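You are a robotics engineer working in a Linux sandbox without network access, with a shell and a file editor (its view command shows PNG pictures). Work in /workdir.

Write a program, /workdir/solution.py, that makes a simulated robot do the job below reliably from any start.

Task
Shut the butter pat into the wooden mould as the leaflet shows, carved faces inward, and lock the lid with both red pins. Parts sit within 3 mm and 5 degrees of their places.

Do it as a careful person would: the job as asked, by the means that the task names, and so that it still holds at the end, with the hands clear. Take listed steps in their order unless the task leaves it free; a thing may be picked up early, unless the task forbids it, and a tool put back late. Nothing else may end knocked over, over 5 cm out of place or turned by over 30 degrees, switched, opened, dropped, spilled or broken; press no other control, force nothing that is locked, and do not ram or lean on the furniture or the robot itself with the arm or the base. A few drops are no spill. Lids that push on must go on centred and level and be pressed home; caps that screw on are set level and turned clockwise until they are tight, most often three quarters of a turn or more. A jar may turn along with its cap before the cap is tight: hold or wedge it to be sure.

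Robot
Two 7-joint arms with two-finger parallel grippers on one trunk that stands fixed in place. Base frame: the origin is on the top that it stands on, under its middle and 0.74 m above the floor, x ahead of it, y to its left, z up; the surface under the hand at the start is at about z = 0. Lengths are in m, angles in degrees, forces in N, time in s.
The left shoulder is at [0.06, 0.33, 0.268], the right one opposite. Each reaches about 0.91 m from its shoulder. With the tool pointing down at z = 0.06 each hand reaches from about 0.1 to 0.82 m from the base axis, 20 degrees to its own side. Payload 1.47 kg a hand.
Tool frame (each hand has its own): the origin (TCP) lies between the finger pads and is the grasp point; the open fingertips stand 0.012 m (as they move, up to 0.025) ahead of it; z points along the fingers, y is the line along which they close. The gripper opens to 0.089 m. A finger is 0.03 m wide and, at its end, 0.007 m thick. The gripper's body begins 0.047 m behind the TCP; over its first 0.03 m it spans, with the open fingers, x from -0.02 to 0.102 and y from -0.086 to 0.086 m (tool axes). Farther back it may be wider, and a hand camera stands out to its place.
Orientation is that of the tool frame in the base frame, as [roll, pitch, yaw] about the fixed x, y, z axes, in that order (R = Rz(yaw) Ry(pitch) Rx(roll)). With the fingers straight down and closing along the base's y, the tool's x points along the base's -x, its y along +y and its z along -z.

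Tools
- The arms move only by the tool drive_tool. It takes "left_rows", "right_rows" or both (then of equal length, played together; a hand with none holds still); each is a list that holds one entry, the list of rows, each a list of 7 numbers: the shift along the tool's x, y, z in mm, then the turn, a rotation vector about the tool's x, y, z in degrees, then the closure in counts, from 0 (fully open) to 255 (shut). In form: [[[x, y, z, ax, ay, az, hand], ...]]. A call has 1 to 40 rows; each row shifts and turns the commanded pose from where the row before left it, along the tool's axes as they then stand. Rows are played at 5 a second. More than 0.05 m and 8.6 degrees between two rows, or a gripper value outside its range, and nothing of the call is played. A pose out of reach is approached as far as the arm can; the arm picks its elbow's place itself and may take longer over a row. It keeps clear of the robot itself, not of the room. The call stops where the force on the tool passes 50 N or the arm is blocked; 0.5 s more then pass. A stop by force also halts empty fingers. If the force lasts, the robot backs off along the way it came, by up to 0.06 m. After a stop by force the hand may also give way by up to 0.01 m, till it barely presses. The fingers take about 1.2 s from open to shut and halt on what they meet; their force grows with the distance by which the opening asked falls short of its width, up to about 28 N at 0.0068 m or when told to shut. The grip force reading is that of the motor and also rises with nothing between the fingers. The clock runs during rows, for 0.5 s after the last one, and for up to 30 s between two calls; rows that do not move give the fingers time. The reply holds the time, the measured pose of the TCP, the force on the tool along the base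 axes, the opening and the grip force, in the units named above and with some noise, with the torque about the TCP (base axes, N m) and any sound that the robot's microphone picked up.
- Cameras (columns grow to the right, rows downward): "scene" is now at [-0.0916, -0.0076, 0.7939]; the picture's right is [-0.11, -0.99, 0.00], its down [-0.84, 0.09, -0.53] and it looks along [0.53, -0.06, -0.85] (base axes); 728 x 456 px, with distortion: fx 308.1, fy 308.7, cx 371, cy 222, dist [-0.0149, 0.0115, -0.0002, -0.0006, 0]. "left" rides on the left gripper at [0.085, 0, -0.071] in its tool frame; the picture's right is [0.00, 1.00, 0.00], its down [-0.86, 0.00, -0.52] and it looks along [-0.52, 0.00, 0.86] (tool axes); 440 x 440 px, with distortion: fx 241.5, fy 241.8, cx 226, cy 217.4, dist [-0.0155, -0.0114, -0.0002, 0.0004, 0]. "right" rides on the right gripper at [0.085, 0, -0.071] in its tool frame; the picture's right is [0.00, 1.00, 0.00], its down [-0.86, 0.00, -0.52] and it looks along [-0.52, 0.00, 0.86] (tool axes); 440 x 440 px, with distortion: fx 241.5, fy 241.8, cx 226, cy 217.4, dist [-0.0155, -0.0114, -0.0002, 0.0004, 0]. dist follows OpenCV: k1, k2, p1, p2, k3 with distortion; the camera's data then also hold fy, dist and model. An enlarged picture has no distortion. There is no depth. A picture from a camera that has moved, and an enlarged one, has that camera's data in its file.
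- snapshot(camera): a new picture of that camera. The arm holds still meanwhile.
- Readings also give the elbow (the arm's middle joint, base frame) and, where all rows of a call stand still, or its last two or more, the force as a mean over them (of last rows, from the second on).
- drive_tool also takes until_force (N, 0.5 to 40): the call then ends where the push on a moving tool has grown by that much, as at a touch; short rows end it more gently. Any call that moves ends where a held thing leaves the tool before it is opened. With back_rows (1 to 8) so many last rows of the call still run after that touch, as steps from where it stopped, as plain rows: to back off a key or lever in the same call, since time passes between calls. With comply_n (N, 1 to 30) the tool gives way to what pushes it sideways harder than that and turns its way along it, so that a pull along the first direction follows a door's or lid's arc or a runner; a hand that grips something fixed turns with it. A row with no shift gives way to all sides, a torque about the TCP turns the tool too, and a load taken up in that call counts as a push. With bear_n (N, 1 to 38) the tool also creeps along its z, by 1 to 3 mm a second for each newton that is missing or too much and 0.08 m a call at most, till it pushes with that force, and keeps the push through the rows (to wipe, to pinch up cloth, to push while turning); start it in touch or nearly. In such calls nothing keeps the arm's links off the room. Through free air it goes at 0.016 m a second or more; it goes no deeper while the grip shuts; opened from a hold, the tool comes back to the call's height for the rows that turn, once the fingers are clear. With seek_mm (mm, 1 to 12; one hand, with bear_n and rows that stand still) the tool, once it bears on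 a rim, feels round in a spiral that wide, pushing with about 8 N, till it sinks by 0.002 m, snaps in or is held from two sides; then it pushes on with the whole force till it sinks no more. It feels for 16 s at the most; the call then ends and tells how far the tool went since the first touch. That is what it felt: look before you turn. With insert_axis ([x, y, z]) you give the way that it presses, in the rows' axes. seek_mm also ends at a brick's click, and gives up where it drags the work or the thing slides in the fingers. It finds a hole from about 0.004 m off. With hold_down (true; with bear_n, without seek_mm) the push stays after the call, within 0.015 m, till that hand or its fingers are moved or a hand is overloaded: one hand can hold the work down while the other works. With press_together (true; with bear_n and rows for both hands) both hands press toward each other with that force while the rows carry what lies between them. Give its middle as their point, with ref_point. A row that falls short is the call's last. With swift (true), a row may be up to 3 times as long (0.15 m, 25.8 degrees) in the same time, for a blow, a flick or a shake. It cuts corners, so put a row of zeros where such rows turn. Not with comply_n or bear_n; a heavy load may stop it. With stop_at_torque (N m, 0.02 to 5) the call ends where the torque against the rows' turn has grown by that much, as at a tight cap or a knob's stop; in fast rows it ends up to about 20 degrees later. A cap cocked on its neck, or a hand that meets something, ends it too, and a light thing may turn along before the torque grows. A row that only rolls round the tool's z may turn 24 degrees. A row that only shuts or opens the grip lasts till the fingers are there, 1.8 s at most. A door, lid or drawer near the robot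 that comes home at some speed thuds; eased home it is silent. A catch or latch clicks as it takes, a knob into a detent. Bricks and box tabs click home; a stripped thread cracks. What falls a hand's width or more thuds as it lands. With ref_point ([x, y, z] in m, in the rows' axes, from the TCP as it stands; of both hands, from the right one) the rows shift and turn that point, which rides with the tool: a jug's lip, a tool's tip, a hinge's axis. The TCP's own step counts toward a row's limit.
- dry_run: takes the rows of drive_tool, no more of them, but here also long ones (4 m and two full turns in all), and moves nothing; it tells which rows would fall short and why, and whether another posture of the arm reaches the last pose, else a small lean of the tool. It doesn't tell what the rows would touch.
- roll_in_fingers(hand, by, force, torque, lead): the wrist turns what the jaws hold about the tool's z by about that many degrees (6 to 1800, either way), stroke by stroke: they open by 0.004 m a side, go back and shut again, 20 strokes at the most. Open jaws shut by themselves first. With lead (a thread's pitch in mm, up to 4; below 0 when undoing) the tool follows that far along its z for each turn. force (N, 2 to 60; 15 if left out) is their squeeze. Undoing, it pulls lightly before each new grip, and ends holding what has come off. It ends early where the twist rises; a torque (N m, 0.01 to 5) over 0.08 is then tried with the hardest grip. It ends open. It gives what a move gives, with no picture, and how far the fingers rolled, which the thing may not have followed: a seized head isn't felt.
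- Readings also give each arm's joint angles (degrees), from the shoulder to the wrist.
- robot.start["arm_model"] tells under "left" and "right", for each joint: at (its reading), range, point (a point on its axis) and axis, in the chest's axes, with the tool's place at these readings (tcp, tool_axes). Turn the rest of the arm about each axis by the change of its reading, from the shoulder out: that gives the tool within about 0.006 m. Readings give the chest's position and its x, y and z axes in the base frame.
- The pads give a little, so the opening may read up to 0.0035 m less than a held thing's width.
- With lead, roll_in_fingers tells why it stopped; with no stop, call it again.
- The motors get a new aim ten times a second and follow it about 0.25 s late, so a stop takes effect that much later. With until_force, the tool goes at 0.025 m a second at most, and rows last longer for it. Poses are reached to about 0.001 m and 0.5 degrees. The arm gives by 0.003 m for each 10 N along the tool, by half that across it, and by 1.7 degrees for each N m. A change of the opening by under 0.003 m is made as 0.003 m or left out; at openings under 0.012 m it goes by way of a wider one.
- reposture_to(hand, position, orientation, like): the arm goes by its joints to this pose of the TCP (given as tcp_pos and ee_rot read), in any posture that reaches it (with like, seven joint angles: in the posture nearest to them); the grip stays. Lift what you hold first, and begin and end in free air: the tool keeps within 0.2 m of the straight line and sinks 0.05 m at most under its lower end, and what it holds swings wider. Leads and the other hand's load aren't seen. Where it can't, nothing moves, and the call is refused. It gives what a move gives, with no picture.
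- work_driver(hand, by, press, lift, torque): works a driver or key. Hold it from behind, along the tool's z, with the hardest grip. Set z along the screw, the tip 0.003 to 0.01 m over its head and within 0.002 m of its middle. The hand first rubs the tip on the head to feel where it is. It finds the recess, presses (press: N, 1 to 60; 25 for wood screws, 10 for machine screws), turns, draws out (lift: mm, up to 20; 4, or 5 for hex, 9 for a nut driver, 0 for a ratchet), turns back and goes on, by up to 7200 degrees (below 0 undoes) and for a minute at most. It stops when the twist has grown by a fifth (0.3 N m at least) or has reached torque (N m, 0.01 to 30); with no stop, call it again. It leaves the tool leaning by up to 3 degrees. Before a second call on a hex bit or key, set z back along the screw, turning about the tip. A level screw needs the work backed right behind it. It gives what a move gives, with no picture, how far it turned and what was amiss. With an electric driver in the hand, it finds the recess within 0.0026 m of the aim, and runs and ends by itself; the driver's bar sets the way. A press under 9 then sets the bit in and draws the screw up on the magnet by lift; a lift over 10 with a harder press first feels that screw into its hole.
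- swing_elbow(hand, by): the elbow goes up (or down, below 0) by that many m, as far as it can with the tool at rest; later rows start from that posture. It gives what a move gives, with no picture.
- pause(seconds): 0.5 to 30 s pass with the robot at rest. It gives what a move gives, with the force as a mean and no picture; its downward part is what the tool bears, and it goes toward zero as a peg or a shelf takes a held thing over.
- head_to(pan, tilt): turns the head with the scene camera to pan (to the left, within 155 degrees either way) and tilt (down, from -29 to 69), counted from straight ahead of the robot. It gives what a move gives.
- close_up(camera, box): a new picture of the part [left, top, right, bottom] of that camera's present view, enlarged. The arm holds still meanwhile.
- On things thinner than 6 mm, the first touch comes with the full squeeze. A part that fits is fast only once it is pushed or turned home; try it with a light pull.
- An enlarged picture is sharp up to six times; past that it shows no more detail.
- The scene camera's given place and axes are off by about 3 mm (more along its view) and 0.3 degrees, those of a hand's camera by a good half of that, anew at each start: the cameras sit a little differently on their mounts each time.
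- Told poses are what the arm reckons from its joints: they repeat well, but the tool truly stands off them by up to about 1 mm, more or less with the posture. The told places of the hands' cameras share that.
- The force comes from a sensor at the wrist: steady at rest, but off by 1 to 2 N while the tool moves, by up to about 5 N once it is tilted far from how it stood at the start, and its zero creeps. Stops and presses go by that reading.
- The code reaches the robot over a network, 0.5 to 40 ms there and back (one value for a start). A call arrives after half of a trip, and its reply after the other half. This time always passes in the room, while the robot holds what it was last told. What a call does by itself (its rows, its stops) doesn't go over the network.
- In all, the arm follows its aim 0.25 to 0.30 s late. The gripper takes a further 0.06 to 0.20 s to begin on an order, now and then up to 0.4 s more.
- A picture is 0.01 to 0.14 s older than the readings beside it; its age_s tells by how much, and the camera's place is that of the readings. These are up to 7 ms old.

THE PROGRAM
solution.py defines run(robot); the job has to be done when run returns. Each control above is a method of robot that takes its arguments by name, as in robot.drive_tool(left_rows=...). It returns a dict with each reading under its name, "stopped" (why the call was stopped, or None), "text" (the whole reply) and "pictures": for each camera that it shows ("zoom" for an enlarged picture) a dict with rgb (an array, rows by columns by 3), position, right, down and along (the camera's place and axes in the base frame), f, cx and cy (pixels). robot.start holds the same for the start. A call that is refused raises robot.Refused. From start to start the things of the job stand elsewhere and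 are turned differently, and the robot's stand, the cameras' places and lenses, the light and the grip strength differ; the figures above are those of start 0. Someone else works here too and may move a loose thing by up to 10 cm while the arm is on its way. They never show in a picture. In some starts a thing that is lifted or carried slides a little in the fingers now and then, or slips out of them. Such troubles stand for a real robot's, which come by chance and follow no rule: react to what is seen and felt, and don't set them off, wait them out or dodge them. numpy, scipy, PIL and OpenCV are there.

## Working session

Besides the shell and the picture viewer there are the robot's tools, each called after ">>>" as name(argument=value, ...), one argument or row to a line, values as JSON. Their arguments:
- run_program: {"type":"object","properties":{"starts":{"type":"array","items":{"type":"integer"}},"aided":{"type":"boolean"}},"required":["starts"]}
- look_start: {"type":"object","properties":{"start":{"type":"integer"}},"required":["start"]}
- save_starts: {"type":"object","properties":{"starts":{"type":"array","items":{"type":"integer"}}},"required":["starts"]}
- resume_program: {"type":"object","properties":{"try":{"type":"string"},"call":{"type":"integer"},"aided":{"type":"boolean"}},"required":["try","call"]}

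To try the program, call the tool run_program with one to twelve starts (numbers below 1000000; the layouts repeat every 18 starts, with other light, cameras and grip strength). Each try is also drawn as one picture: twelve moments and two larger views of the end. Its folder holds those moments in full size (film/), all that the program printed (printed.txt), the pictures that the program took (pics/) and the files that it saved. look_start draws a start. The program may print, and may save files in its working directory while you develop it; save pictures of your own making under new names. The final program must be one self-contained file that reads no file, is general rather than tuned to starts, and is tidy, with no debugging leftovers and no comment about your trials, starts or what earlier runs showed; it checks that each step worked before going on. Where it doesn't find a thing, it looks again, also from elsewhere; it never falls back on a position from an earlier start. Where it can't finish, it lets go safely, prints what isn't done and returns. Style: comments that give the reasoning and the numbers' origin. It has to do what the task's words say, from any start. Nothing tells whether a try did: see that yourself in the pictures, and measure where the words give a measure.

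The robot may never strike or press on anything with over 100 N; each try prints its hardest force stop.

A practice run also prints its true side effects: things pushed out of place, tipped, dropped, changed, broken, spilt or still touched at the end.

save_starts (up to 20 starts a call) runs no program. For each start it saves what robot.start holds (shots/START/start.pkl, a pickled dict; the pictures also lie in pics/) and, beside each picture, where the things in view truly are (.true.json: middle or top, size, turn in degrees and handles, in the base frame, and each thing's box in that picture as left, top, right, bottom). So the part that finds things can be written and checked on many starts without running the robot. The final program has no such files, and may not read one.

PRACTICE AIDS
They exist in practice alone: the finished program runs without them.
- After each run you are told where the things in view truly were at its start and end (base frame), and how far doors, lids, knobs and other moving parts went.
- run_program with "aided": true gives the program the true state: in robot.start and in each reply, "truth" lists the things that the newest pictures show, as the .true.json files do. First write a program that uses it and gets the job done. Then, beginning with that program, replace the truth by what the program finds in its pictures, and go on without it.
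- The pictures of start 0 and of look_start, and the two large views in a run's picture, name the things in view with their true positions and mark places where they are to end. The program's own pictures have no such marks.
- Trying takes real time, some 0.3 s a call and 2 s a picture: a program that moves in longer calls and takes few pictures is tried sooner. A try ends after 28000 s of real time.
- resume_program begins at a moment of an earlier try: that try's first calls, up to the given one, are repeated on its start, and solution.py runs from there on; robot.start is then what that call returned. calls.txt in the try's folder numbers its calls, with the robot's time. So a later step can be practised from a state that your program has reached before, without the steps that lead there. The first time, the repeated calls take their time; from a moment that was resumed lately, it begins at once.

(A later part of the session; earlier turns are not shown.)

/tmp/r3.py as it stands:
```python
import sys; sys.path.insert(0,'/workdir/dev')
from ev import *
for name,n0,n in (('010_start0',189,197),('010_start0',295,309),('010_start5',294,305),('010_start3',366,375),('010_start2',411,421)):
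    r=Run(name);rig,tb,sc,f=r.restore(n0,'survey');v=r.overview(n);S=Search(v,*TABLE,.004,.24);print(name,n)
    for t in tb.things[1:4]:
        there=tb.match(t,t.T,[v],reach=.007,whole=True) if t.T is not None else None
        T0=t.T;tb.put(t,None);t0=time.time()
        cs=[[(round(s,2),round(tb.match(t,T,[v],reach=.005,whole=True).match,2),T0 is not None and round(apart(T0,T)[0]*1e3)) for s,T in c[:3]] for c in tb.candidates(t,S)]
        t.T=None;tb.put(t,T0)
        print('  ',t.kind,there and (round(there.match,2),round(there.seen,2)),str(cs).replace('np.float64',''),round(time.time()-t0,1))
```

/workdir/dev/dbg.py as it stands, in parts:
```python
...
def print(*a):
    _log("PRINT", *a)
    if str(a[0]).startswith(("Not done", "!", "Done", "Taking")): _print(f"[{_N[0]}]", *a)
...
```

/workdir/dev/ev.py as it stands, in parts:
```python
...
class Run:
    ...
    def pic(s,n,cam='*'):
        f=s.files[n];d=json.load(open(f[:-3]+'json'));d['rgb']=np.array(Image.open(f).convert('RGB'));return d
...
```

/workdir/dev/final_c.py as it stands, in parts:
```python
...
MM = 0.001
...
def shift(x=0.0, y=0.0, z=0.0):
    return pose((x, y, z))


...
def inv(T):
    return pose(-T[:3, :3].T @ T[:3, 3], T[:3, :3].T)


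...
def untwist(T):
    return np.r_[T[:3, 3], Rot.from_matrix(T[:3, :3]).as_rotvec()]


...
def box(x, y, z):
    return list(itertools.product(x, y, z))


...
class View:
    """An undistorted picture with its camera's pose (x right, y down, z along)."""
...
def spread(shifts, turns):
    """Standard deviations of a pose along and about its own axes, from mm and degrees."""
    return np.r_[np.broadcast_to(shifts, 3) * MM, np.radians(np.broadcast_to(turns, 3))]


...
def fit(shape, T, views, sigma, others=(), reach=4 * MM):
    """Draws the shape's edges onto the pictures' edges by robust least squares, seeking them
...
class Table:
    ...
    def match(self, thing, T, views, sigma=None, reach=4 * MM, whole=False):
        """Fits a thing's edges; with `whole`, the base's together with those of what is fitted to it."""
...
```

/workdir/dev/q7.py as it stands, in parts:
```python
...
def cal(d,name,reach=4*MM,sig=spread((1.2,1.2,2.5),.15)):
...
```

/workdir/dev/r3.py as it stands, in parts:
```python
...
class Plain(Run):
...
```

```bash
cd /workdir && cat dev/job.py | sed -n 400,800p
```

```text
    @property
    def way(self):
        """The direction in which the part goes in."""
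        return (self.base.T @ self.seat)[:3, 0] if self.kind == "pin" else -self.base.T[:3, 2]

    def miss(self):
        """From the part's middle to where that is to be."""
        T = self.arm.T @ self.arm.load.T if self.thing.held else self.thing.T
        return apply(self.base.T @ self.seat - T, self.thing.shape.middle)

    def left(self):
        """How far the part still has to go."""
        return self.miss() @ self.way

    def aside(self):
        """How far it is beside its way."""
        return np.linalg.norm(np.cross(self.miss(), self.way))

    # ----- putting it in

    def hand(self, distance, nudge=(0, 0)):
        """The hand's pose that puts the part that far from its seat."""
        seat = self.seat @ (shift(0, *nudge) if self.kind == "pin" else shift(*nudge))
        return self.base.T @ off_seat(self.kind, seat, distance) @ inv(self.arm.load.T)

    def onward(self, distance):
        return shift(*(distance * self.way)) @ self.arm.aim

    def shortfall(self):
        short = self.planner.shortfall(self.kind, self.seat, inv(self.arm.load.T))
        if short is None:
            raise Trouble(f"the {self.kind} has slid too far in the fingers")
        return short

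    def pass_gate(self, gate):
        """Takes aim just before the part meets an edge, and creeps 5 mm past it."""
        for nudge in NUDGES:
            self.step(self.hand(gate + 10 * MM))
            self.sight()
            self.step(self.hand(gate + 7 * MM, nudge))
            if not self.step(self.hand(max(self.shortfall(), gate - 5 * MM), nudge), creep=True):
                return
            self.step(self.onward(-4 * MM), 15)
        raise Trouble(f"the {self.kind} keeps catching on an edge")

    def insert(self):
        gates = np.array(self.handling.gates) * MM
        self.sight(close=False)
        self.step(self.base.T @ over_seat(self.kind, self.seat) @ inv(self.arm.load.T))
        for force in (TOUCH + 1, TOUCH + 4, TOUCH + 8):
            for gate in gates:
                self.pass_gate(gate)
            short = self.shortfall()
            if self.kind == "butter":       # nothing guides it, so it is steered all the way
                self.step(self.hand(short), creep=True)
            else:                           # aimed past the seat, it ends with a touch
                self.step(self.onward(self.left() - (short or -1.5 * MM)), force)
            self.sight()
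            if self.left() < self.shortfall() + 2 * MM and self.aside() < 2 * MM:
                return
            gates = gates[-1:]
            self.step(self.onward(self.left() - gates[0] - 5 * MM), 15)
        raise Trouble(f"the {self.kind} doesn't go in")

    # ----- once it is let go

    def over_butter(self, yaw, height):
        """The shut hand, upright, with its fingertips that far over the butter's top."""
        return shift(*self.thing.middle[:2], self.base.T[2, 3] + height) @ from_above(0, 18 + 46, yaw)

    def come_back(self):
        """Brings a shut hand to a pin or the butter that isn't quite in its place."""
        if self.kind == "pin":
            pushes = [self.base.T @ self.seat @ pusher(back) for back in (self.left() + 7 * MM, 0)]
            ways = [[shift(z=0.07) @ pushes[0]] + pushes]
        else:
            ways = [[self.over_butter(yaw, height) for height in (0.08, 0)] for yaw in range(0, 360, 45)]
        found = self.planner.errand(ways)
        if found is None:
            raise Trouble(f"no hand can reach the {self.kind}")
        self.arm, posture, way = found
        self.arm.set_opening(0)
        self.scout.go(self.arm, posture)
        self.views(False)       # tells where the base is by this hand's reckoning
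        self.watch(way, inv(self.thing.T) @ way[1])

    def push_pin(self):
        """Pushes the pin home with the edge of the shut fingers, and measures it after each push."""
        arm, back, error, ended = self.arm, self.left(), 0, None

        def hand(back):
            return self.base.T @ self.seat @ shift(error) @ pusher(back)

        def behind(T):
            return (hand(0) - T)[:3, 3] @ self.way

        arm.feel(self.onward(max(-0.015, behind(arm.aim) - back - 7 * MM)), TOUCH)      # level, till it is off the lid's ear
        if arm.feel(hand(back + 7 * MM), TOUCH + 1):
            raise Trouble("the hand met something behind the pin")
        arm.set_opening(0)
        for force in (TOUCH, TOUCH, TOUCH, TOUCH + 1, TOUCH + 2, TOUCH + 4):
            # It tips over the edge of the lid's ear, 15 mm before the post's middle, till its tip has used up 2.1 mm of play.
            sag = (back > 15 * MM) * 2.1 * MM / min(47 * MM - back, 21 * MM)
            self.thing.T = self.base.T @ self.seat @ shift(-15 * MM, 0, -0.9 * MM) @ turn(Y, -math.degrees(sag)) @ shift(15 * MM - back)
            self.measure(self.views(True), spread((4, 1, 1.5), 3), [d * MM * self.way for d in (-9, -6, -3, 3, 6, 9)])
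            back = self.left()
            if back < 1.2 * MM:
                return
            if ended is not None:       # the fingers weren't where they were thought to be, unless the mould went along
                error += np.clip(back - behind(ended), 0, 2 * MM)
            stopped = any(arm.feel(hand(to), force) for to in [back + 3 * MM] + [10 * MM] * int(back > 10 * MM) + [0])
            ended, back = None if stopped else arm.T, min(back, behind(arm.T))
            arm.feel(self.onward(-5 * MM), 15)

    def centre_butter(self):
        """The butter may skid as it lands. The shut fingertips drag it back by its top."""
        arm = self.arm
        arm.set_opening(0)
        for height in (0.04, 5 * MM):
            if arm.feel(self.over_butter(heading(arm.T), height), TOUCH):
                raise Trouble("the hand met something over the butter")
        arm.drag(self.miss() * [1, 1, 0])

    def finish(self):
        """Brings the part the rest of the way, takes the hand away and checks the result."""
        if self.kind == "pin":
            self.push_pin()
        for drags_left in (4, 3, 2, 1, 0):
            self.withdraw()
            offsets = np.array(box((-5, 0, 5), (-5, 0, 5), (0, 8))) * MM
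            self.measure(self.views(True), spread((3, 3, 2), 2), offsets)
            if self.kind != "butter" or self.aside() < 1.5 * MM or self.left() > 8 * MM or not drags_left:
                break
            self.centre_butter()
        distance, angle = misfit(self.thing, self.base.T @ self.seat)
        if not np.less((distance, angle), IN_PLACE).all():
            raise Trouble(f"the {self.kind} sits {distance / MM:.0f} mm and {angle:.0f} degrees off its place")

    def withdraw(self):
        """Straight up, till the fingertips and what they hold are clear of the mould's 118 mm."""
        arm = self.arm
        if arm.load and self.kind == "pin" and self.seat is not None:
            arm.feel(self.onward(min(0, self.left() - 0.06)), 12)
        lowest = apply(arm.T @ arm.load.T, arm.load.shape.corners)[:, 2].min() if arm.load else arm.T[2, 3] - 0.025
        if lowest < 0.14:
            arm.feel(shift(z=min(0.03, 0.14 - lowest)) @ arm.aim, 12)
        if lowest < 0.11:
            arm.feel(shift(z=0.11 - lowest) @ arm.aim, 12)

    # ----- after a mishap

    def lay_down(self):
        """Sets the part on a clear spot of the table, else where it was taken from, else on what is under it."""
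        arm, spots = self.arm, self.planner.clearings(self.thing)

        def ways(thing, grasp, start):
            yield from self.planner.ways_down(thing, grasp, start, spots)
            yield 20, self.home, [shift(z=CARRY) @ self.home @ grasp.tool, self.home @ grasp.tool]

        with contextlib.suppress(NoWay):
            self.carry(ways)
        lowest = apply(arm.aim @ arm.load.T, self.thing.shape.corners)[:, 2].min()
        if not self.step(shift(z=min(0, 0.015 - lowest)) @ arm.aim):
            self.step(shift(z=-0.025) @ arm.aim)
        self.let_go(self.grasp.open)
        arm.feel(arm.aim @ shift(z=-0.035), TOUCH + 1)

    def clear_hand(self):
        """Leaves the hand empty and clear of everything."""
        if self.arm is None:
            return
        if self.thing.held and self.holds():
            self.withdraw()
        if self.thing.held:
            self.lay_down() if self.holds() else self.let_go(self.grasp.width + 2)
        self.withdraw()

    def recover(self):
        """Finds out what has become of the part and of the others."""
        thing, scout = self.thing, self.scout
        self.clear_hand()
        self.arm = None
        if thing is not None and thing.seat is None:
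            self.table.lose(thing)
            scout.retrieve(thing)
            self.thing = None
        scout.survey()
        scout.review()


# ---------------------------------------------------------------------------------------------
# The job
# ---------------------------------------------------------------------------------------------

GOES = 20       # enough for most parts to fall once: a fallen part may take three goes


def to_do(table):
    """The kinds of the parts that aren't fitted, in the leaflet's order."""
    return [thing.kind for kind in ORDER for thing in table.things if thing.kind == kind and thing.seat is None]


def run(robot):
    rig, table = Rig(robot), Table()
    scout, fitting = Scout(rig, table, Planner(rig, table)), None
    for _ in range(GOES):
        try:
            fitting.recover() if fitting else scout.begin()
            while to_do(table):
                fitting = Fitting(scout, to_do(table)[0])
                fitting.run()
            if scout.review():
                scout.park()
                print("Done: the mould is shut and locked.")
                return
        except Trouble as trouble:
            print(f"Taking stock again, as {trouble}.")
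        except Exception as error:      # whatever it was, a part mustn't be left in the hand
            print(f"Taking stock again after an error: {error!r}.")
    for step in (fitting.clear_hand, scout.park) if fitting else ():
            step()
    print(f"Not done: {', '.join(to_do(table)) or 'the last check'}.")
```

```bash
cd /workdir && cat dev/r3.py; head -c 600 runs/027_start145/calls.txt; echo; awk '{print substr($0,1,110)}' runs/027_start145/calls.txt | sed -n 500,640p
```

```text
from ev import *
class Plain(Run):
    def __init__(s,name):
        s.dir=glob.glob(f'/workdir/runs/{name}')[0]
        ns=[int(l.split()[0]) for l in open(s.dir+'/calls.txt') if l.split()[-1] in('snapshot','close_up')]
        fs=[f for f in sorted(glob.glob(s.dir+'/pics/*.png'),key=lambda f:int(f.split('/')[-1].split('_')[0])) if '/000_' not in f];s.files=dict(zip(ns[::-1],fs[::-1]))
if __name__=='__main__':
    R=Plain(sys.argv[1]);ims=[]
    for n in map(int,sys.argv[2:]):
        p=R.pic(n);im=cv2.resize(p['rgb'],(440,440));cv2.putText(im,str(n),(5,20),0,.7,(255,255,0),2);ims.append(im);print(n,np.array(p['position'])*1e3,np.array(p['along']),round(p['f']))
    mont(ims,'/workdir/pics/a.png',4,.9)
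1 1.6 s drive_tool
2 1.7 s close_up
3 5.8 s drive_tool
4 7.4 s drive_tool
5 7.4 s close_up
6 10.9 s drive_tool
7 13.3 s reposture_to
8 15.7 s reposture_to
9 18.2 s reposture_to
10 20.5 s reposture_to
11 21.9 s reposture_to
12 22.9 s head_to
13 23.0 s snapshot
14 23.1 s close_up
15 23.1 s close_up
16 23.2 s close_up
17 23.2 s close_up
18 37.7 s reposture_to
19 39.8 s reposture_to
20 39.8 s snapshot
21 40.2 s close_up
22 41.8 s drive_tool
23 41.9 s snapshot
24 42.1 s close_up
25 44.0 s drive_tool
26 44.0 s snapshot
27 44.5 s close_up
28 45.5 s drive_tool
29 47.3 s drive_tool
30 48.7 s drive_tool
500 655.1 s reposture_to
501 658.4 s reposture_to
502 661.3 s reposture_to
503 662.8 s reposture_to
504 664.2 s reposture_to
505 664.2 s snapshot
506 666.0 s close_up
507 668.9 s drive_tool
508 668.9 s snapshot
509 670.4 s close_up
510 673.6 s drive_tool
511 676.1 s drive_tool
512 682.0 s drive_tool
513 686.8 s reposture_to
514 686.8 s close_up
515 689.6 s reposture_to
516 692.8 s reposture_to
517 694.2 s reposture_to
518 695.9 s reposture_to
519 698.9 s reposture_to
520 698.9 s close_up
521 715.8 s reposture_to
522 718.9 s reposture_to
523 719.9 s head_to
524 720.0 s snapshot
525 720.0 s close_up
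526 720.1 s close_up
527 720.2 s close_up
528 720.2 s close_up
529 724.5 s reposture_to
530 726.0 s reposture_to
531 726.0 s close_up
532 728.3 s reposture_to
533 728.3 s close_up
534 732.2 s reposture_to
535 734.7 s reposture_to
536 737.7 s reposture_to
537 739.1 s reposture_to
538 740.6 s reposture_to
539 740.6 s snapshot
540 742.2 s close_up
541 745.4 s drive_tool
542 747.1 s drive_tool
543 754.0 s reposture_to
544 754.0 s close_up
545 756.4 s reposture_to
546 759.1 s reposture_to
547 761.2 s reposture_to
548 762.8 s reposture_to
549 765.8 s reposture_to
550 765.8 s close_up
551 782.9 s reposture_to
552 785.8 s reposture_to
553 786.8 s head_to
554 786.9 s snapshot
555 787.0 s close_up
556 787.0 s close_up
557 787.1 s close_up
558 787.1 s close_up
559 792.3 s reposture_to
560 793.7 s reposture_to
561 793.8 s close_up
562 795.9 s reposture_to
563 795.9 s close_up
564 798.7 s reposture_to
565 799.9 s reposture_to
566 802.1 s reposture_to
567 802.1 s snapshot
568 803.5 s close_up
569 807.5 s drive_tool
570 809.2 s drive_tool
571 815.5 s reposture_to
572 816.9 s reposture_to
573 816.9 s close_up
574 819.5 s reposture_to
575 822.7 s reposture_to
576 824.2 s reposture_to
577 827.3 s reposture_to
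578 829.0 s reposture_to
579 829.0 s close_up
580 844.6 s reposture_to
581 846.7 s reposture_to
582 848.1 s reposture_to
583 849.1 s head_to
584 849.2 s snapshot
585 849.2 s close_up
586 849.3 s close_up
587 849.4 s close_up
588 849.4 s close_up
589 854.4 s reposture_to
590 856.0 s reposture_to
591 856.0 s close_up
592 858.1 s reposture_to
593 858.1 s close_up
594 861.7 s reposture_to
595 864.0 s reposture_to
596 865.5 s reposture_to
597 865.5 s snapshot
598 866.9 s close_up
599 869.6 s drive_tool
600 869.6 s snapshot
601 871.0 s close_up
602 874.0 s drive_tool
603 874.0 s snapshot
604 875.5 s close_up
605 877.7 s drive_tool
606 879.5 s drive_tool
607 880.8 s drive_tool
608 882.6 s drive_tool
609 891.4 s drive_tool
610 892.1 s drive_tool
611 892.1 s snapshot
612 895.2 s reposture_to
613 897.6 s reposture_to
614 897.6 s close_up
615 897.7 s close_up
616 899.8 s drive_tool
617 902.2 s drive_tool
618 902.2 s close_up
619 903.7 s close_up
620 903.8 s close_up
621 906.0 s drive_tool
622 906.7 s drive_tool
623 907.6 s drive_tool
624 908.3 s drive_tool
625 909.1 s drive_tool
626 909.8 s drive_tool
627 911.2 s drive_tool
628 911.2 s close_up
629 912.5 s close_up
630 912.6 s close_up
631 913.8 s drive_tool
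632 914.9 s drive_tool
633 917.3 s drive_tool
634 918.4 s drive_tool
635 918.5 s close_up
636 919.7 s close_up
637 919.8 s close_up
638 920.8 s drive_tool
639 922.1 s drive_tool
640 923.1 s drive_tool
```

```bash
cd /workdir && python3 dev/r3.py 027_start145 505 506 508 509 514 520 539 540 544 550 567 568 573 579 597 598
```

```text
505 [416.9 -20.8 179.5] [-0.48  0.   -0.88] 242
506 [418.6 -20.6 180.4] [-0.48  0.   -0.88] 1105
508 [426.7 -20.7 155.7] [-0.52 -0.   -0.85] 242
509 [426.4 -20.8 155.6] [-0.52 -0.   -0.85] 1050
514 [ 432.1 -180.5  291.6] [-0.21  0.37 -0.91] 424
520 [432.8 138.8 292.2] [-0.21 -0.37 -0.91] 426
539 [248.3 -18.4 172.4] [ 0.55 -0.   -0.84] 242
540 [249.5 -18.3 173.6] [ 0.54 -0.   -0.84] 1143
544 [ 432.4 -180.8  291.9] [-0.21  0.37 -0.91] 426
550 [433.8 138.6 292.1] [-0.21 -0.37 -0.91] 425
567 [250.6 -17.7 175.2] [ 0.54 -0.   -0.84] 242
568 [250.6 -17.6 175.2] [ 0.54 -0.   -0.84] 1140
573 [434.5 138.3 292.3] [-0.21 -0.36 -0.91] 426
579 [ 432.3 -180.8  291.8] [-0.21  0.37 -0.9 ] 424
597 [419.7 -19.8 180.8] [-0.49 -0.   -0.87] 242
598 [420.1 -20.4 181. ] [-0.49 -0.   -0.87] 1117
```

```bash
cd /workdir && sed -n '/^class Table/,$p' dev/table.py
```

```text
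class Table:
    def __init__(self):
        self.things = [Thing(kind) for kind in KINDS for _ in range(2 if kind in SIDES or kind == "pin" else 1)]
        self.leaflet, self.base, self.board, self.rack = self.things[:4]
        self.moulds = {}
        self.losses = []        # (kind, place) for each time that a thing went missing

    def known(self, but=None):
        return [thing for thing in self.things if thing.T is not None and thing is not but]

    def standing(self, but=None):
        return [thing for thing in self.known(but) if not thing.held]

    def loose(self, *kinds):
        return [thing for thing in self.standing() if thing.kind in kinds and thing.seat is None]

    def fitted(self, *kinds):
        return [thing for thing in self.things if thing.seat is not None and (not kinds or thing.kind in kinds)]

    def put(self, thing, T):
        """Sets a pose; what is fitted to the thing or stands on it goes along."""
        if thing is self.base:
            for part in self.fitted():
                part.T = None if T is None else T @ part.seat
        elif thing in (self.board, self.rack) and thing.T is not None and T is not None:
            for part in self.loose(*PARTS):
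                if self.over(thing, part.middle):
                    part.T = T @ inv(thing.T) @ part.T
        thing.T = T

    def lose(self, thing):
        if thing.T is not None:
            self.losses.append((thing.kind, thing.middle))
            thing.last, thing.held, thing.seat = thing.T, False, None
            self.put(thing, None)

    def over(self, tray, point):
        return tray.T is not None and tray.shape.distance(apply(inv(tray.T), np.r_[point[:2], 5 * MM])) < 0

    def play(self, thing):
        """How far a resting thing's pose may be from a level guess. Lid and butter may lie aslant on
        the board's edge; sides and pins show too little of their height and tilt to leave them free."""
        if thing.fallen:        # it was measured from two sides
            return spread(2, 2)
        if thing.kind in ("lid", "butter"):
            return spread(5, (6, 6, 3))
        if thing.kind == "pin":
            return spread((5, 5, 1), (1, 0.5, 4))
        return spread((5, 5, 0.7), (1, 0.3, 3) if thing.kind in SIDES else (0.2, 0.2, 3))

    def match(self, thing, T, views, sigma=None, reach=4 * MM, whole=False):
        """Fits a thing's edges; with `whole`, the base's together with those of what is fitted to it."""
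        sigma = np.array(self.play(thing) if sigma is None else sigma)
        if thing.kind in ROUND_ABOUT:
            sigma[3 + ROUND_ABOUT[thing.kind]] = 1e-4
        others = [other for other in self.known(thing) if other.kind != "leaflet" or thing.kind != "board"]
        if whole and thing is self.base:
            return fit(self.outline(thing), T, views, sigma, [other for other in others if other.seat is None], reach)
        return fit(thing.shape, T, views, sigma, others, reach)

    def cradle(self, point, turned=0):
        """The pose of a pin in the cradle at that point, if there is one."""
        cradles = [self.board.T @ turn(Z, turned) @ shift(x * MM, -65 * MM, 27 * MM) @ turn(Z, 90)
                   for x in CRADLES if self.board.T is not None]
        return next((T for T in cradles if np.linalg.norm(T[:3, 3] - point) < 0.015), None)

    def rested(self, thing, T, view):
        """One view hardly tells a thing's height, so this slides it along the line of sight till it
        rests on what is under it: the table, the board, the rack or a cradle."""
        height, trays = KINDS[thing.kind][1] * MM, (self.board, self.rack)
        if height and all(tray.T is not None for tray in trays):
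            ray = T[:3, 3] - view.eye
            kept = T[:3, 3] + ray * (height - T[2, 3]) / ray[2]
            if thing.kind != "pin" or all(self.cradle(kept, turned) is None for turned in (0, 180)):
                height = 10 * MM * any(self.over(tray, kept) for tray in trays) - thing.shape.low[2]
        ray = T[:3, 3] - view.eye
        return shift(*(ray * (height - T[2, 3]) / ray[2])) @ T

    def settled(self, thing, T, within):
        """Sets a stray part down on what is under it, if that changes its height by less than `within`.
        What a shift of 2 mm would clear is beside it, not under it."""
        others = [other for other in self.standing(thing) if other is not self.leaflet]
        poses = [shift(z=lift) @ T for lift in np.arange(-within, within, 0.5 * MM)]
        asides = [shift(*offset) for offset in np.array([(0, 0, 0)] + round_piece([(2, 0)], 6)) * MM]
        lowest = next((P for P in poses if any(edge_gap(Body(thing.shape, aside @ P), others) > 0 for aside in asides)), poses[0])
        return T if lowest is poses[0] else lowest

    def taken(self, thing, T):
        """Whether another thing is known to be where this one would be."""
        middle = apply(T, thing.shape.middle)
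        if thing.kind in FLAT:
            return any(np.linalg.norm(other.middle - middle) < 0.12 for other in self.standing(thing) if other.kind in FLAT)
        return any(np.linalg.norm(other.middle - middle) < 0.025 or other.shape.distance(apply(inv(other.T), middle)) < 2 * MM
                   for other in self.standing(thing) if other.kind in PARTS)

    # ----- close by

    def track(self, thing, view, within):
        """Updates a thing that is within that distance of its last pose; tells whether it was there."""
        found = self.match(thing, thing.T, [view])
        if thing.fallen:
            found = max(found, self.match(thing, thing.T, [view], reach=8 * MM), key=lambda f: f.merit)
        elif found.merit < 0.75:
            search = Search(view, thing.T[:2, 3] - within, thing.T[:2, 3] + within, 2 * MM if within < 0.05 else 3 * MM, thing.shape.radius + 0.02)
            yaws = heading(thing.T) + (np.arange(-12, 13, 2) if within < 0.05 else np.arange(-60, 61, 3)) * (thing.kind != "butter")
            rest = shift(z=self.rested(thing, thing.T, view)[2, 3])
            starts = [self.rested(thing, T, view) for _, T in likeliest([search], self.outline(thing), rest, np.unique(yaws), count=3)]
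            if thing is self.base and self.fitted():
                starts = [self.match(thing, T, [view], whole=True).T for T in starts]
            finds = [self.match(thing, T, [view]) for T in starts if not self.taken(thing, T)]
            found = max([found] + finds, key=lambda f: f.merit)
        if found.merit < 0.58:
            return False
        stray = thing.fallen or thing.kind == "pin" and self.cradle(thing.middle) is None
        self.put(thing, self.settled(thing, found.T, 4 * MM) if stray else found.T)
        return True

    def align(self, view, mark):
        """Shifts a view till it agrees with the known pose of a thing; tells whether it shows that thing."""
        found = self.match(mark, mark.T, [view], spread(4, (0.3, 0.3, 1)), 7 * MM)
        if found.match > 0.55 and found.seen > 0.15:
            view.T = mark.T @ inv(found.T) @ view.T
            return True
        return False

    def track_around(self, thing, view):
        """Updates a thing and its neighbours; tells whether it, and the rack that holds it, were there."""
        near = [other for other in self.standing() if other.seat is None and other is not self.leaflet
                and np.linalg.norm(other.middle - thing.middle) < other.shape.radius + 0.06]
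        there = {other: self.track(other, view, 0.02) for other in near}
        return there[thing] and (thing.kind not in SIDES or there.get(self.rack, True))

    def outline(self, thing):
        """The shape to search for: the base with what is fitted to it."""
        parts = tuple(self.fitted())
        if thing is not self.base or not parts:
            return thing.shape
        if parts not in self.moulds:
            self.moulds[parts] = joined([Body(thing.shape, np.eye(4))] + [Body(part.shape, part.seat) for part in parts])
        return self.moulds[parts]

    # ----- anywhere

    def candidates(self, thing, search):
        """Lists of (score, pose): first where the thing is kept before use, then from all of the table."""
        period, height, _ = KINDS[thing.kind]
        shapes = [(self.outline(thing), period, COLOURS[thing.kind])]
        if thing.kind in SIDES and self.rack.T is not None:
            yield [(1.0, self.rack.T @ shift(0, y * MM, 10 * MM)) for y in SLOTS]
        if thing is self.base and self.fitted():
            shapes = [(self.outline(thing), 360, None)]
        if thing is self.rack and len(self.fitted()) < 3:       # the sides hide most of it, so it is sought with them
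            sides = [Body(SHAPES[kind], shift(0, y * MM, 10 * MM)) for kind, y in zip(2 * SIDES, SLOTS)]
            shapes.insert(0, (joined([Body(thing.shape, np.eye(4))] + sides), 360, None))
        for shape, period, colour in shapes:
            # The yaw's step moves the outline by one cell or so.
            yaws = np.arange(0, period, np.clip(math.degrees(1.25 * search.cell / np.linalg.norm(shape.high[:2])), 2, 8))
            best = likeliest([search], shape, shift(z=height * MM), yaws, colour, 10 if thing.kind in SIDES else 5)
            yield [(score, self.rested(thing, T, search.view)) for score, T in best]

    def doubtful(self, thing, T):
        """From afar the mould's edges can pass for a part, and so can whatever is where one keeps going missing."""
        middle = apply(T, thing.shape.middle)
        losses = sum(kind == thing.kind and np.linalg.norm(place - middle) < 0.015 for kind, place in self.losses)
        return thing.kind in PARTS and (losses > 2 or self.over(self.base, middle))

    def seek(self, thing, search, least):
        """The best fit of a thing that matches at least that well, or None."""
        for starts in self.candidates(thing, search):
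            finds = [(score, self.match(thing, T, [search.view], reach=5 * MM, whole=True))
                     for score, T in starts if score > KINDS[thing.kind][2] and not self.taken(thing, T)]
            finds = [(score * (0.5 + f.match), f) for score, f in finds
                     if f.match > least and not self.taken(thing, f.T) and not self.doubtful(thing, f.T)]
            if finds:
                return max(finds, key=lambda find: find[0])[1]
        return None

    def survey(self, view, low, high):
        """Seeks, in that rectangle of the table, what is missing and what the view doesn't show where it was."""
        search = Search(view, low, high, 4 * MM, 0.24)
        for thing in self.things:
            if thing.held or thing.seat is not None or thing.fallen and thing.T is not None:
                continue
            least = 0.7 if thing.kind in SIDES else 0.3
            if thing.T is not None:
                there = self.match(thing, thing.T, [view], reach=7 * MM, whole=True)
                if there.seen < 0.15 or there.match > 0.6:
                    continue
                least = max(least, there.match + 0.15)
            found = self.seek(thing, search, least)
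            if found and (thing.T is None or apart(thing.T, found.T)[0] > 0.02):
                thing.T, thing.faced, thing.fallen = None, thing.kind not in SIDES, False
                self.put(thing, found.T)
        self.cradle_pins()
        self.read_faces(view)

    def resting_poses(self, thing, views, spot):
        """Lists of poses to try for a part that may lie any way round, the likeliest lists first."""
        yield [thing.last]
        searches = [Search(view, spot[:2] - RUMMAGE, spot[:2] + RUMMAGE, 3.5 * MM, 0.09, steepest=0.8) for view in views]
        shape, lifts = thing.shape, np.array([0, 10, 20, 32, 46, 62, 78, 90]) * MM      # up to the lid's top
        for turns in attitudes(thing.kind):
            starts = []
            for R in turns:
                rest = R @ shift(*-shape.middle)
                rest[2, 3] -= apply(rest, shape.corners)[:, 2].min()
                starts += likeliest(searches, shape, rest, np.arange(0, 360, 7.5), COLOURS[thing.kind], 4, lifts)
            yield [T for _, T in sorted(starts, key=lambda start: -start[0])[:30]]

    def rummage(self, thing, views, spot):
        """Seeks a missing part round the spot, however it lies; tells whether it is there."""
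        others, finds, best = [other for other in self.standing(thing) if other is not self.leaflet], [], None
        firm = [other for other in others if other.kind in FLAT or other.seat is not None]      # it may have knocked the rest aside
        for starts in self.resting_poses(thing, views, spot):
            for T in starts:
                found = self.match(thing, self.match(thing, T, views, spread(8, 10), 8 * MM).T, views, spread(4, 5), 3 * MM)
                if found.merit > 0.5:       # views that disagree by a millimetre or two spoil each other's match
                    alone = np.mean([self.match(thing, found.T, [view], spread(1, 0.5), 3 * MM).merit for view in views])
                    found = found._replace(merit=max(found.merit, alone - 0.05))
                # Two cameras may be 3 mm off each, which makes 12 mm in height.
                body = Body(thing.shape, self.settled(thing, found.T, 12 * MM) if found.merit > 0.68 else found.T)
                if edge_gap(body, firm) > -3.5 * MM and edge_gap(body, others) < 4 * MM and not self.taken(thing, body.T):
                    finds.append(found._replace(T=body.T))      # it neither sticks in something nor floats
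            best = max(finds, key=lambda f: (f.merit - 0.45) * (0.3 + f.seen), default=None)
            if best and best.merit > 0.8:
                break
        if best is None or best.merit < 0.68:       # with so many poses to choose from, clutter can match up to 0.63
            return False
        thing.T, thing.fallen = levelled(thing, best.T), True
        if thing.kind in SIDES:     # one that came straight down has its faces as before
            thing.T = min(thing.T, thing.T @ turn(Z, 180), key=lambda T: apart(T, thing.last)[1])
            thing.faced &= bool(apart(thing.T, thing.last)[1] < 20 and np.linalg.norm((thing.T - thing.last)[:2, 3]) < 0.015)
        return True

    def cradle_pins(self):
        """The board's outline is the same either way round, and a far pin is a few pixels: each sets the other right."""
        if self.board.T is not None:
            if any(self.cradle(pin.middle, 180) is not None for pin in self.loose("pin")):
                self.board.T = self.board.T @ turn(Z, 180)
            for pin in self.loose("pin"):
                cradle = self.cradle(pin.middle)
                pin.T = pin.T if cradle is None or pin.fallen else cradle

    def read_faces(self, view):
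        for side in self.standing():
            if not side.faced:
                found = self.match(side, side.T, [view])
                face = found.match > 0.65 and carved_face(view, side.kind, found.T, self.known(side))
                if face:
                    side.T, side.faced = found.T @ turn(Z, 90 - 90 * face), True

    def sort_sides(self, view):
        """From a slant, tall and low sides can be told apart, and their faces read."""
        if self.rack.T is not None:
            self.track(self.rack, view, 0.02)
        unread = [side for side in self.things if side.kind in SIDES and side.seat is None and (side.T is None or not (side.faced or side.fallen))]
        places = [side.T for side in unread]

        def merit(order):
            for side, T in zip(unread, order):
                side.T, side.faced, side.fallen = T, False, False
            return sum(self.match(side, side.T, [view]).match for side in unread if side.T is not None)

        talls = sum(side.kind == SIDES[0] for side in unread)
        orders = [[places[i] for i in chosen + tuple(set(range(len(places))) - set(chosen))]
                  for chosen in itertools.combinations(range(len(places)), talls)]
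        merit(max(orders, key=merit))
        self.read_faces(view)
```

View /workdir/pics/a.png

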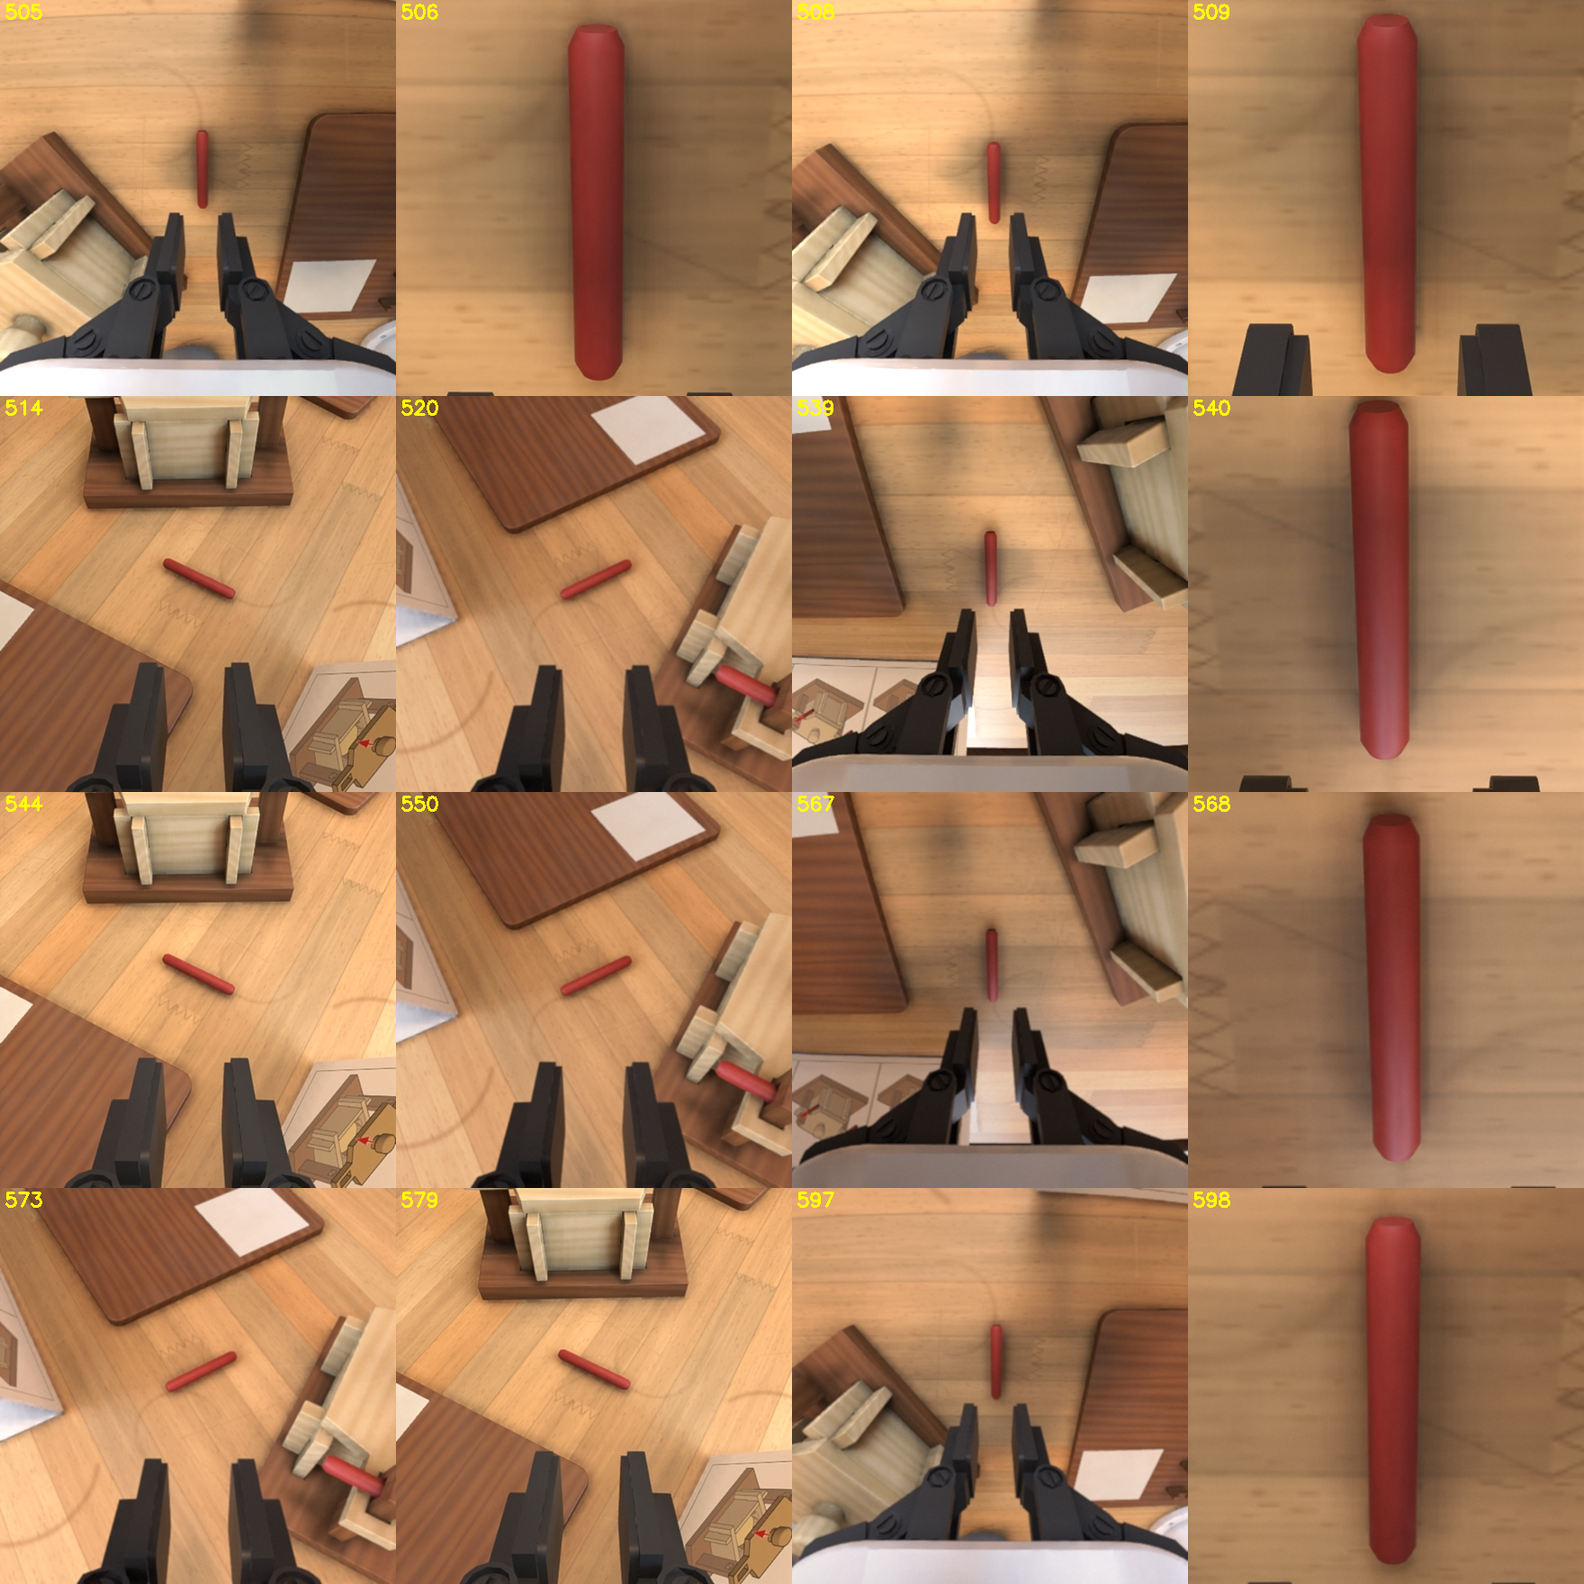

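```bash
cd /workdir && cat dev/q7.py; cat dev/ev.py; grep -n "def calibrate" -A45 dev/rig.py; grep -n "def look" -A32 dev/rig.py; grep -n "def hand_gap" -A16 dev/*.py | grep -v final_
```

```text
from ev import *
def cal(d,name,reach=4*MM,sig=spread((1.2,1.2,2.5),.15)):
    f=d+('/pics/002_zoom.png' if name=='left' else '/pics/005_zoom.png')
    pic=json.load(open(f[:-3]+'json'));pic['rgb']=np.array(Image.open(f).convert('RGB'))
    s=json.load(open(d+f'/pics/000_{name}.json'))
    view=View(pic);lens=np.eye(4);lens[:3,3]=[.085,0,-.071];lens[:3,:3]=Rot.from_matrix(np.array([[0,1,0],[-.857,0,-.515],[-.515,0,.857]]).T).as_matrix()
    try: lens=pickle.load(open(d+'/log.pkl','rb'))['last']['arms'][name=='right']['lens']
    except Exception: pass
    ends=np.array(mirrored(finger_pieces(WIDEST,28),1))*MM
    fingers=Shape(apply(inv(lens),ends)/MM,1);fingers.creases=False
    return fingers,view,sig
if __name__=='__main__':
  for d in sorted(glob.glob('/workdir/runs/02[0-35]_*')):
    line=d[-12:]
    for name in('left','right'):
        try: fingers,view,sig=cal(d,name)
        except FileNotFoundError: line+=' none';continue
        f=fit(fingers,view.T,[view],sig);line+=f'  m{f.match:.2f} {untwist(inv(f.T)@view.T)[:3]*1e3}'.ljust(32)
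    print(line)
import sys,glob,pickle,json,time; sys.path.insert(0,'/workdir/dev')
from job import *
from mont import mont
from shapes import draw
from PIL import Image
np.set_printoptions(precision=2,suppress=True,linewidth=170)
class Run:
    def __init__(s,name):
        s.dir=glob.glob(f'/workdir/runs/{name}')[0];s.log=pickle.load(open(s.dir+'/log.pkl','rb'));s.ev=s.log['events']
        ns=[int(l.split()[0]) for l in open(s.dir+'/calls.txt') if l.split()[-1] in('snapshot','close_up')]
        fs=[f for f in sorted(glob.glob(s.dir+'/pics/*.png'),key=lambda f:int(f.split('/')[-1].split('_')[0])) if '/000_' not in f];s.files=dict(zip(ns[::-1],fs[::-1]))
    def pic(s,n,cam='*'):
        f=s.files[n];d=json.load(open(f[:-3]+'json'));d['rgb']=np.array(Image.open(f).convert('RGB'));return d
    def view(s,nv,state):
        n,name=nv;a=state['arms'][name=='right']
        return View(s.pic(n),a['correction'],[Body(hand_shape(round(a['opening']/MM)),a['T']) for a in state['arms']])
    def table(s,state):
        tb=Table()
        for t,d in zip(tb.things,sorted(state['things'],key=lambda d:list(KINDS).index(d['kind']))): vars(t).update(d)
        return tb
    def event(s,n,kind,k=-1):
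        e=[e for e in s.ev if e['n']==n and e['state']['things'][e['i']]['kind'].startswith(kind)][k]
        tb=s.table(e['state']);vs=[s.view(v,e['state']) for v in e['views']]
        for v,T in zip(vs,e['viewT']): v.T=T
        return e,tb,tb.things[e['i']] if e['i']>3 else next(t for t in tb.things if t.kind==e['state']['things'][e['i']]['kind']),vs
    def restore(s,n=None,name=None):
        st=s.log['last'] if n is None else s.log['states'][n,name] if name else [v for k,v in s.log['states'].items() if k[0]==n][-1]
        class Fake: start=s.log['start']
        rig=Rig(Fake);tb=s.table(st);rig.area=st['area'];held=[t for t in tb.things if t.held]
        for a,d in zip(rig.arms,st['arms']):
            vars(a).update(d)
            if a.load is not None: a.load=Body(held[0].shape,a.load)
        sc=Scout(rig,tb,Planner(rig,tb));f=None
        if st['fitting']:
            d=st['fitting'];f=Fitting(sc,d['kind']);f.seat,f.grasp=d['seat'],d.get('grasp') and Grasp(*d['grasp']);f.thing=None if d['thing'] is None else tb.things[d['thing']]
            f.arm,f.watcher=(next((a for a in rig.arms if a.name==d[k]),None) for k in('arm','watcher'))
        return rig,tb,sc,f
    def overview(s,n):
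        """n: the last close_up call"""
        ch=[Chain(k,s.log['start']) for k in('left','right')]
        return mosaic(View(s.pic(n-4)),[View(s.pic(k)) for k in range(n-3,n+1)]).cover(np.concatenate([c.balls(PARKED,hand_balls(.03)) for c in ch]+[NECK[:5]]))
def P(T): return "None" if T is None else f"({T[0,3]*1e3:.1f},{T[1,3]*1e3:.1f},{T[2,3]*1e3:.1f} y{heading(T):.1f} t{math.degrees(math.acos(min(1,abs(T[2,2])))):.1f})"
if __name__=='__main__':
    ims=[]
    for spec in sys.argv[1:]:
        name,n,kind=spec.split(':');e,tb,th,views=Run(name).event(int(n),kind)
        ims+=[draw(v,[Body(th.shape,e['T'])],tb.known(th),1.5) for v in views]
    mont(ims,'/workdir/pics/a.png',min(3,len(ims)),1 if len(ims)<3 else .8)
240:    def calibrate(self):
241-        """Finds how the camera sits on its mount from the outline of the wide open fingers."""
242-        self.set_opening(WIDEST)
243-        ends = np.array(mirrored(finger_pieces(WIDEST, 28), 1)) * MM
244-        view = self.look(apply(self.T, ends.reshape(-1, 3)))
245-        fingers = Shape(apply(inv(self.lens), ends) / MM, 1, creases=False)        # black on black
246-        view.blockers = []
247-        # The mounts are said to be off by about 1.5 mm, more along the view, and by 0.15 degrees. The fingers
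248-        # have edges 2 mm apart, which a fit can mistake for each other; so it starts all round, three times that far.
249-        starts = [view.T @ shift(*offset) for offset in np.array(box(range(-4, 5, 2), range(-4, 5, 2), range(-9, 10, 3))) * MM]
250-        found = max((fit(fingers, T, [view], spread((1.2, 1.2, 2.5), 0.15), reach=1.5 * MM) for T in starts), key=lambda f: f.match)
251-        if found.match > 0.45:
252-            self.correction, self.calibrated = inv(found.T) @ view.T, True
253-
254-
255-class Rig:
256-    """The robot with both arms."""
257-
258-    def __init__(self, robot):
259-        self.robot = robot
260-        self.arms = [Arm(self, "left"), Arm(self, "right")]
261-        self.area = None                # the corners of the table's part that is known to be clear
262-
263-    def call(self, control, **arguments):
264-        try:
265-            reply = getattr(self.robot, control)(**arguments)
266-        except self.robot.Refused as refusal:
267-            raise Trouble(f"{control} was refused: {refusal}") from None
268-        if "left_tcp_pos" in reply:
269-            for arm in self.arms:
270-                arm.note(reply)
271-                if reply["stopped"]:        # then the robot aims for where it stands
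272-                    arm.aim, arm.jolted = arm.T, True
273-        return reply
274-
275-    def gap(self, balls, bodies):
276-        """Room round the balls. Where the cameras haven't surveyed, things up to 0.3 m tall may stand."""
277-        outside = 1.0 if self.area is None else np.maximum(self.area[0] - balls[..., :2], balls[..., :2] - self.area[1]).max(-1)
278-        return np.minimum(room_gap(balls, bodies), np.maximum(-outside, balls[..., 2] - 0.3 - balls[..., 3]).min(-1))
279-
280-    def close_up(self, camera, lens, T, points):
281-        local = apply(inv(T), points)
282-        uv = [lens["cx"], lens["cy"]] + lens["f"] * local[:, :2] / np.maximum(local[:, 2:], 0.02)
283-        size = np.array(lens["rgb"].shape[1::-1])
284-        low, high = uv.min(0).clip(0, size), uv.max(0).clip(0, size)
285-        half = size / 2 * np.clip(((high - low + 12) / size).max(), 1 / 6, 1)     # no more detail past 6 times
230:    def look(self, points=None):
231-        """A picture from the hand's camera, enlarged round the points if there are any."""
232-        if points is None:
233-            picture = self.rig.call("snapshot", camera=self.name)["pictures"][self.name]
234-        else:
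235-            lens = self.rig.robot.start["pictures"][self.name]
236-            picture = self.rig.close_up(self.name, lens, self.T @ self.lens, points)
237-        hands = [Body(hand_shape(round(arm.opening / MM)), arm.T) for arm in self.rig.arms]
238-        return View(picture, self.correction, hands)
239-
240-    def calibrate(self):
241-        """Finds how the camera sits on its mount from the outline of the wide open fingers."""
242-        self.set_opening(WIDEST)
243-        ends = np.array(mirrored(finger_pieces(WIDEST, 28), 1)) * MM
244-        view = self.look(apply(self.T, ends.reshape(-1, 3)))
245-        fingers = Shape(apply(inv(self.lens), ends) / MM, 1, creases=False)        # black on black
246-        view.blockers = []
247-        # The mounts are said to be off by about 1.5 mm, more along the view, and by 0.15 degrees. The fingers
248-        # have edges 2 mm apart, which a fit can mistake for each other; so it starts all round, three times that far.
249-        starts = [view.T @ shift(*offset) for offset in np.array(box(range(-4, 5, 2), range(-4, 5, 2), range(-9, 10, 3))) * MM]
250-        found = max((fit(fingers, T, [view], spread((1.2, 1.2, 2.5), 0.15), reach=1.5 * MM) for T in starts), key=lambda f: f.match)
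251-        if found.match > 0.45:
252-            self.correction, self.calibrated = inv(found.T) @ view.T, True
253-
254-
255-class Rig:
256-    """The robot with both arms."""
257-
258-    def __init__(self, robot):
259-        self.robot = robot
260-        self.arms = [Arm(self, "left"), Arm(self, "right")]
261-        self.area = None                # the corners of the table's part that is known to be clear
262-
dev/arm.py:54:def hand_gap(T, opening, bodies):
dev/arm.py-55-    """The least distance between the hand at T and the bodies or the table."""
dev/arm.py-56-    points = apply(T, hand_points(round(opening / MM)))
dev/arm.py-57-    gap = points[:, 2].min()
dev/arm.py-58-    for body in bodies:
dev/arm.py-59-        local = apply(inv(body.T), points)
dev/arm.py-60-        local = local[((local > body.shape.corners.min(0) - 0.02) & (local < body.shape.corners.max(0) + 0.02)).all(1)]
dev/arm.py-61-        if len(local):
dev/arm.py-62-            gap = min(gap, body.shape.distance(local).min())
dev/arm.py-63-    return min(gap, 0.02)
dev/arm.py-64-
dev/arm.py-65-
dev/arm.py-66-# ---------------------------------------------------------------------------------------------
dev/arm.py-67-# The arms: kinematics, postures and paths
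dev/arm.py-68-# ---------------------------------------------------------------------------------------------
dev/arm.py-69-
dev/arm.py-70-# robot.start["arm_model"] turned back to all joints at zero, where the arm points straight up
--
--
--
```

```bash
cd /workdir && cat > dev/v2.py <<'E'
from r3 import *
from q7 import cal
R=Plain('027_start145')
cor={}
for name in('left','right'):
    fingers,view,sig=cal(R.dir,name)
    starts = [view.T @ shift(*offset) for offset in np.array(box(range(-4, 5, 2), range(-4, 5, 2), range(-9, 10, 3))) * MM]
    fs=sorted((fit(fingers,T,[view],sig,reach=1.5*MM) for T in starts),key=lambda f:-f.match)
    cor[name]=inv(fs[0].T)@view.T
    print(name,[(round(f.match,2),untwist(inv(f.T)@view.T)[:3]*1e3) for f in fs[:60:12]])
pickle.dump(cor,open('/tmp/cor145.pkl','wb'))
tb=Table();pin=tb.things[-1];pin.fallen=True
for n in (505,506,508,509,514,520,539,540,544,550,567,568,573,579,597,598,600,601,603,604):
    p=R.pic(n)
    for name in cor:
        v=View(p,cor[name]);T=shift(.335,-.020,.005)
        for k in range(4):
            f=tb.match(pin,T,[v],spread(8,8),8*MM);T=f.T
        print(n,name,(T[:3,3]*1e3),'pitch',round(math.degrees(math.asin(T[2,0])),1),round(f.match,2),end=' | ')
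    print(p.get('camera'),p.get('age_s'))
E
cd dev && python3 v2.py
```

```text
left [(np.float64(0.59), array([ 0.29,  0.48, -0.74])), (np.float64(0.44), array([ 1.12,  0.2 , -2.65])), (np.float64(0.39), array([ 0.61, -0.16, -1.45])), (np.float64(0.36), array([ 1.89, -2.03, -1.11])), (np.float64(0.34), array([-2.54,  0.52,  5.77]))]Traceback (most recent call last):
  File "/workdir/dev/v2.py", line 6, in <module>
    fingers,view,sig=cal(R.dir,name)
                     ~~~^^^^^^^^^^^^
  File "/workdir/dev/q7.py", line 4, in cal
    pic=json.load(open(f[:-3]+'json'));pic['rgb']=np.array(Image.open(f).convert('RGB'))
                  ~~~~^^^^^^^^^^^^^^^
FileNotFoundError: [Errno 2] No such file or directory: '/workdir/runs/027_start145/pics/005_zoom.json'
```

```bash
cd /workdir && ls runs/027_start145/pics | head -30; ls runs/027_start145/pics | wc -l; grep -c -E "snapshot|close_up" runs/027_start145/calls.txt; cat runs/027_start145/pics/002_zoom.json; ls runs/027_start145/pics | tail -5
```

```text
000_left.json
000_left.png
000_right.json
000_right.png
000_scene.json
000_scene.png
002_zoom.json
002_zoom.png
006_zoom.json
006_zoom.png
016_scene.json
016_scene.png
017_zoom.json
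017_zoom.png
018_zoom.json
018_zoom.png
019_zoom.json
019_zoom.png
020_zoom.json
020_zoom.png
024_left.json
024_left.png
025_zoom.json
025_zoom.png
027_left.json
027_left.png
028_zoom.json
028_zoom.png
031_left.json
031_left.png
506
250
{"position": [0.3365, 0.3292, 0.4407], "right": [0.0005, 1.0, 0.0012], "down": [0.8562, -0.001, 0.5167], "along": [0.5167, 0.0008, -0.8562], "f": 300.2, "cx": 223.7, "cy": 147.4, "age_s": 0.032}701_zoom.png
708_zoom.json
708_zoom.png
715_zoom.json
715_zoom.png
```

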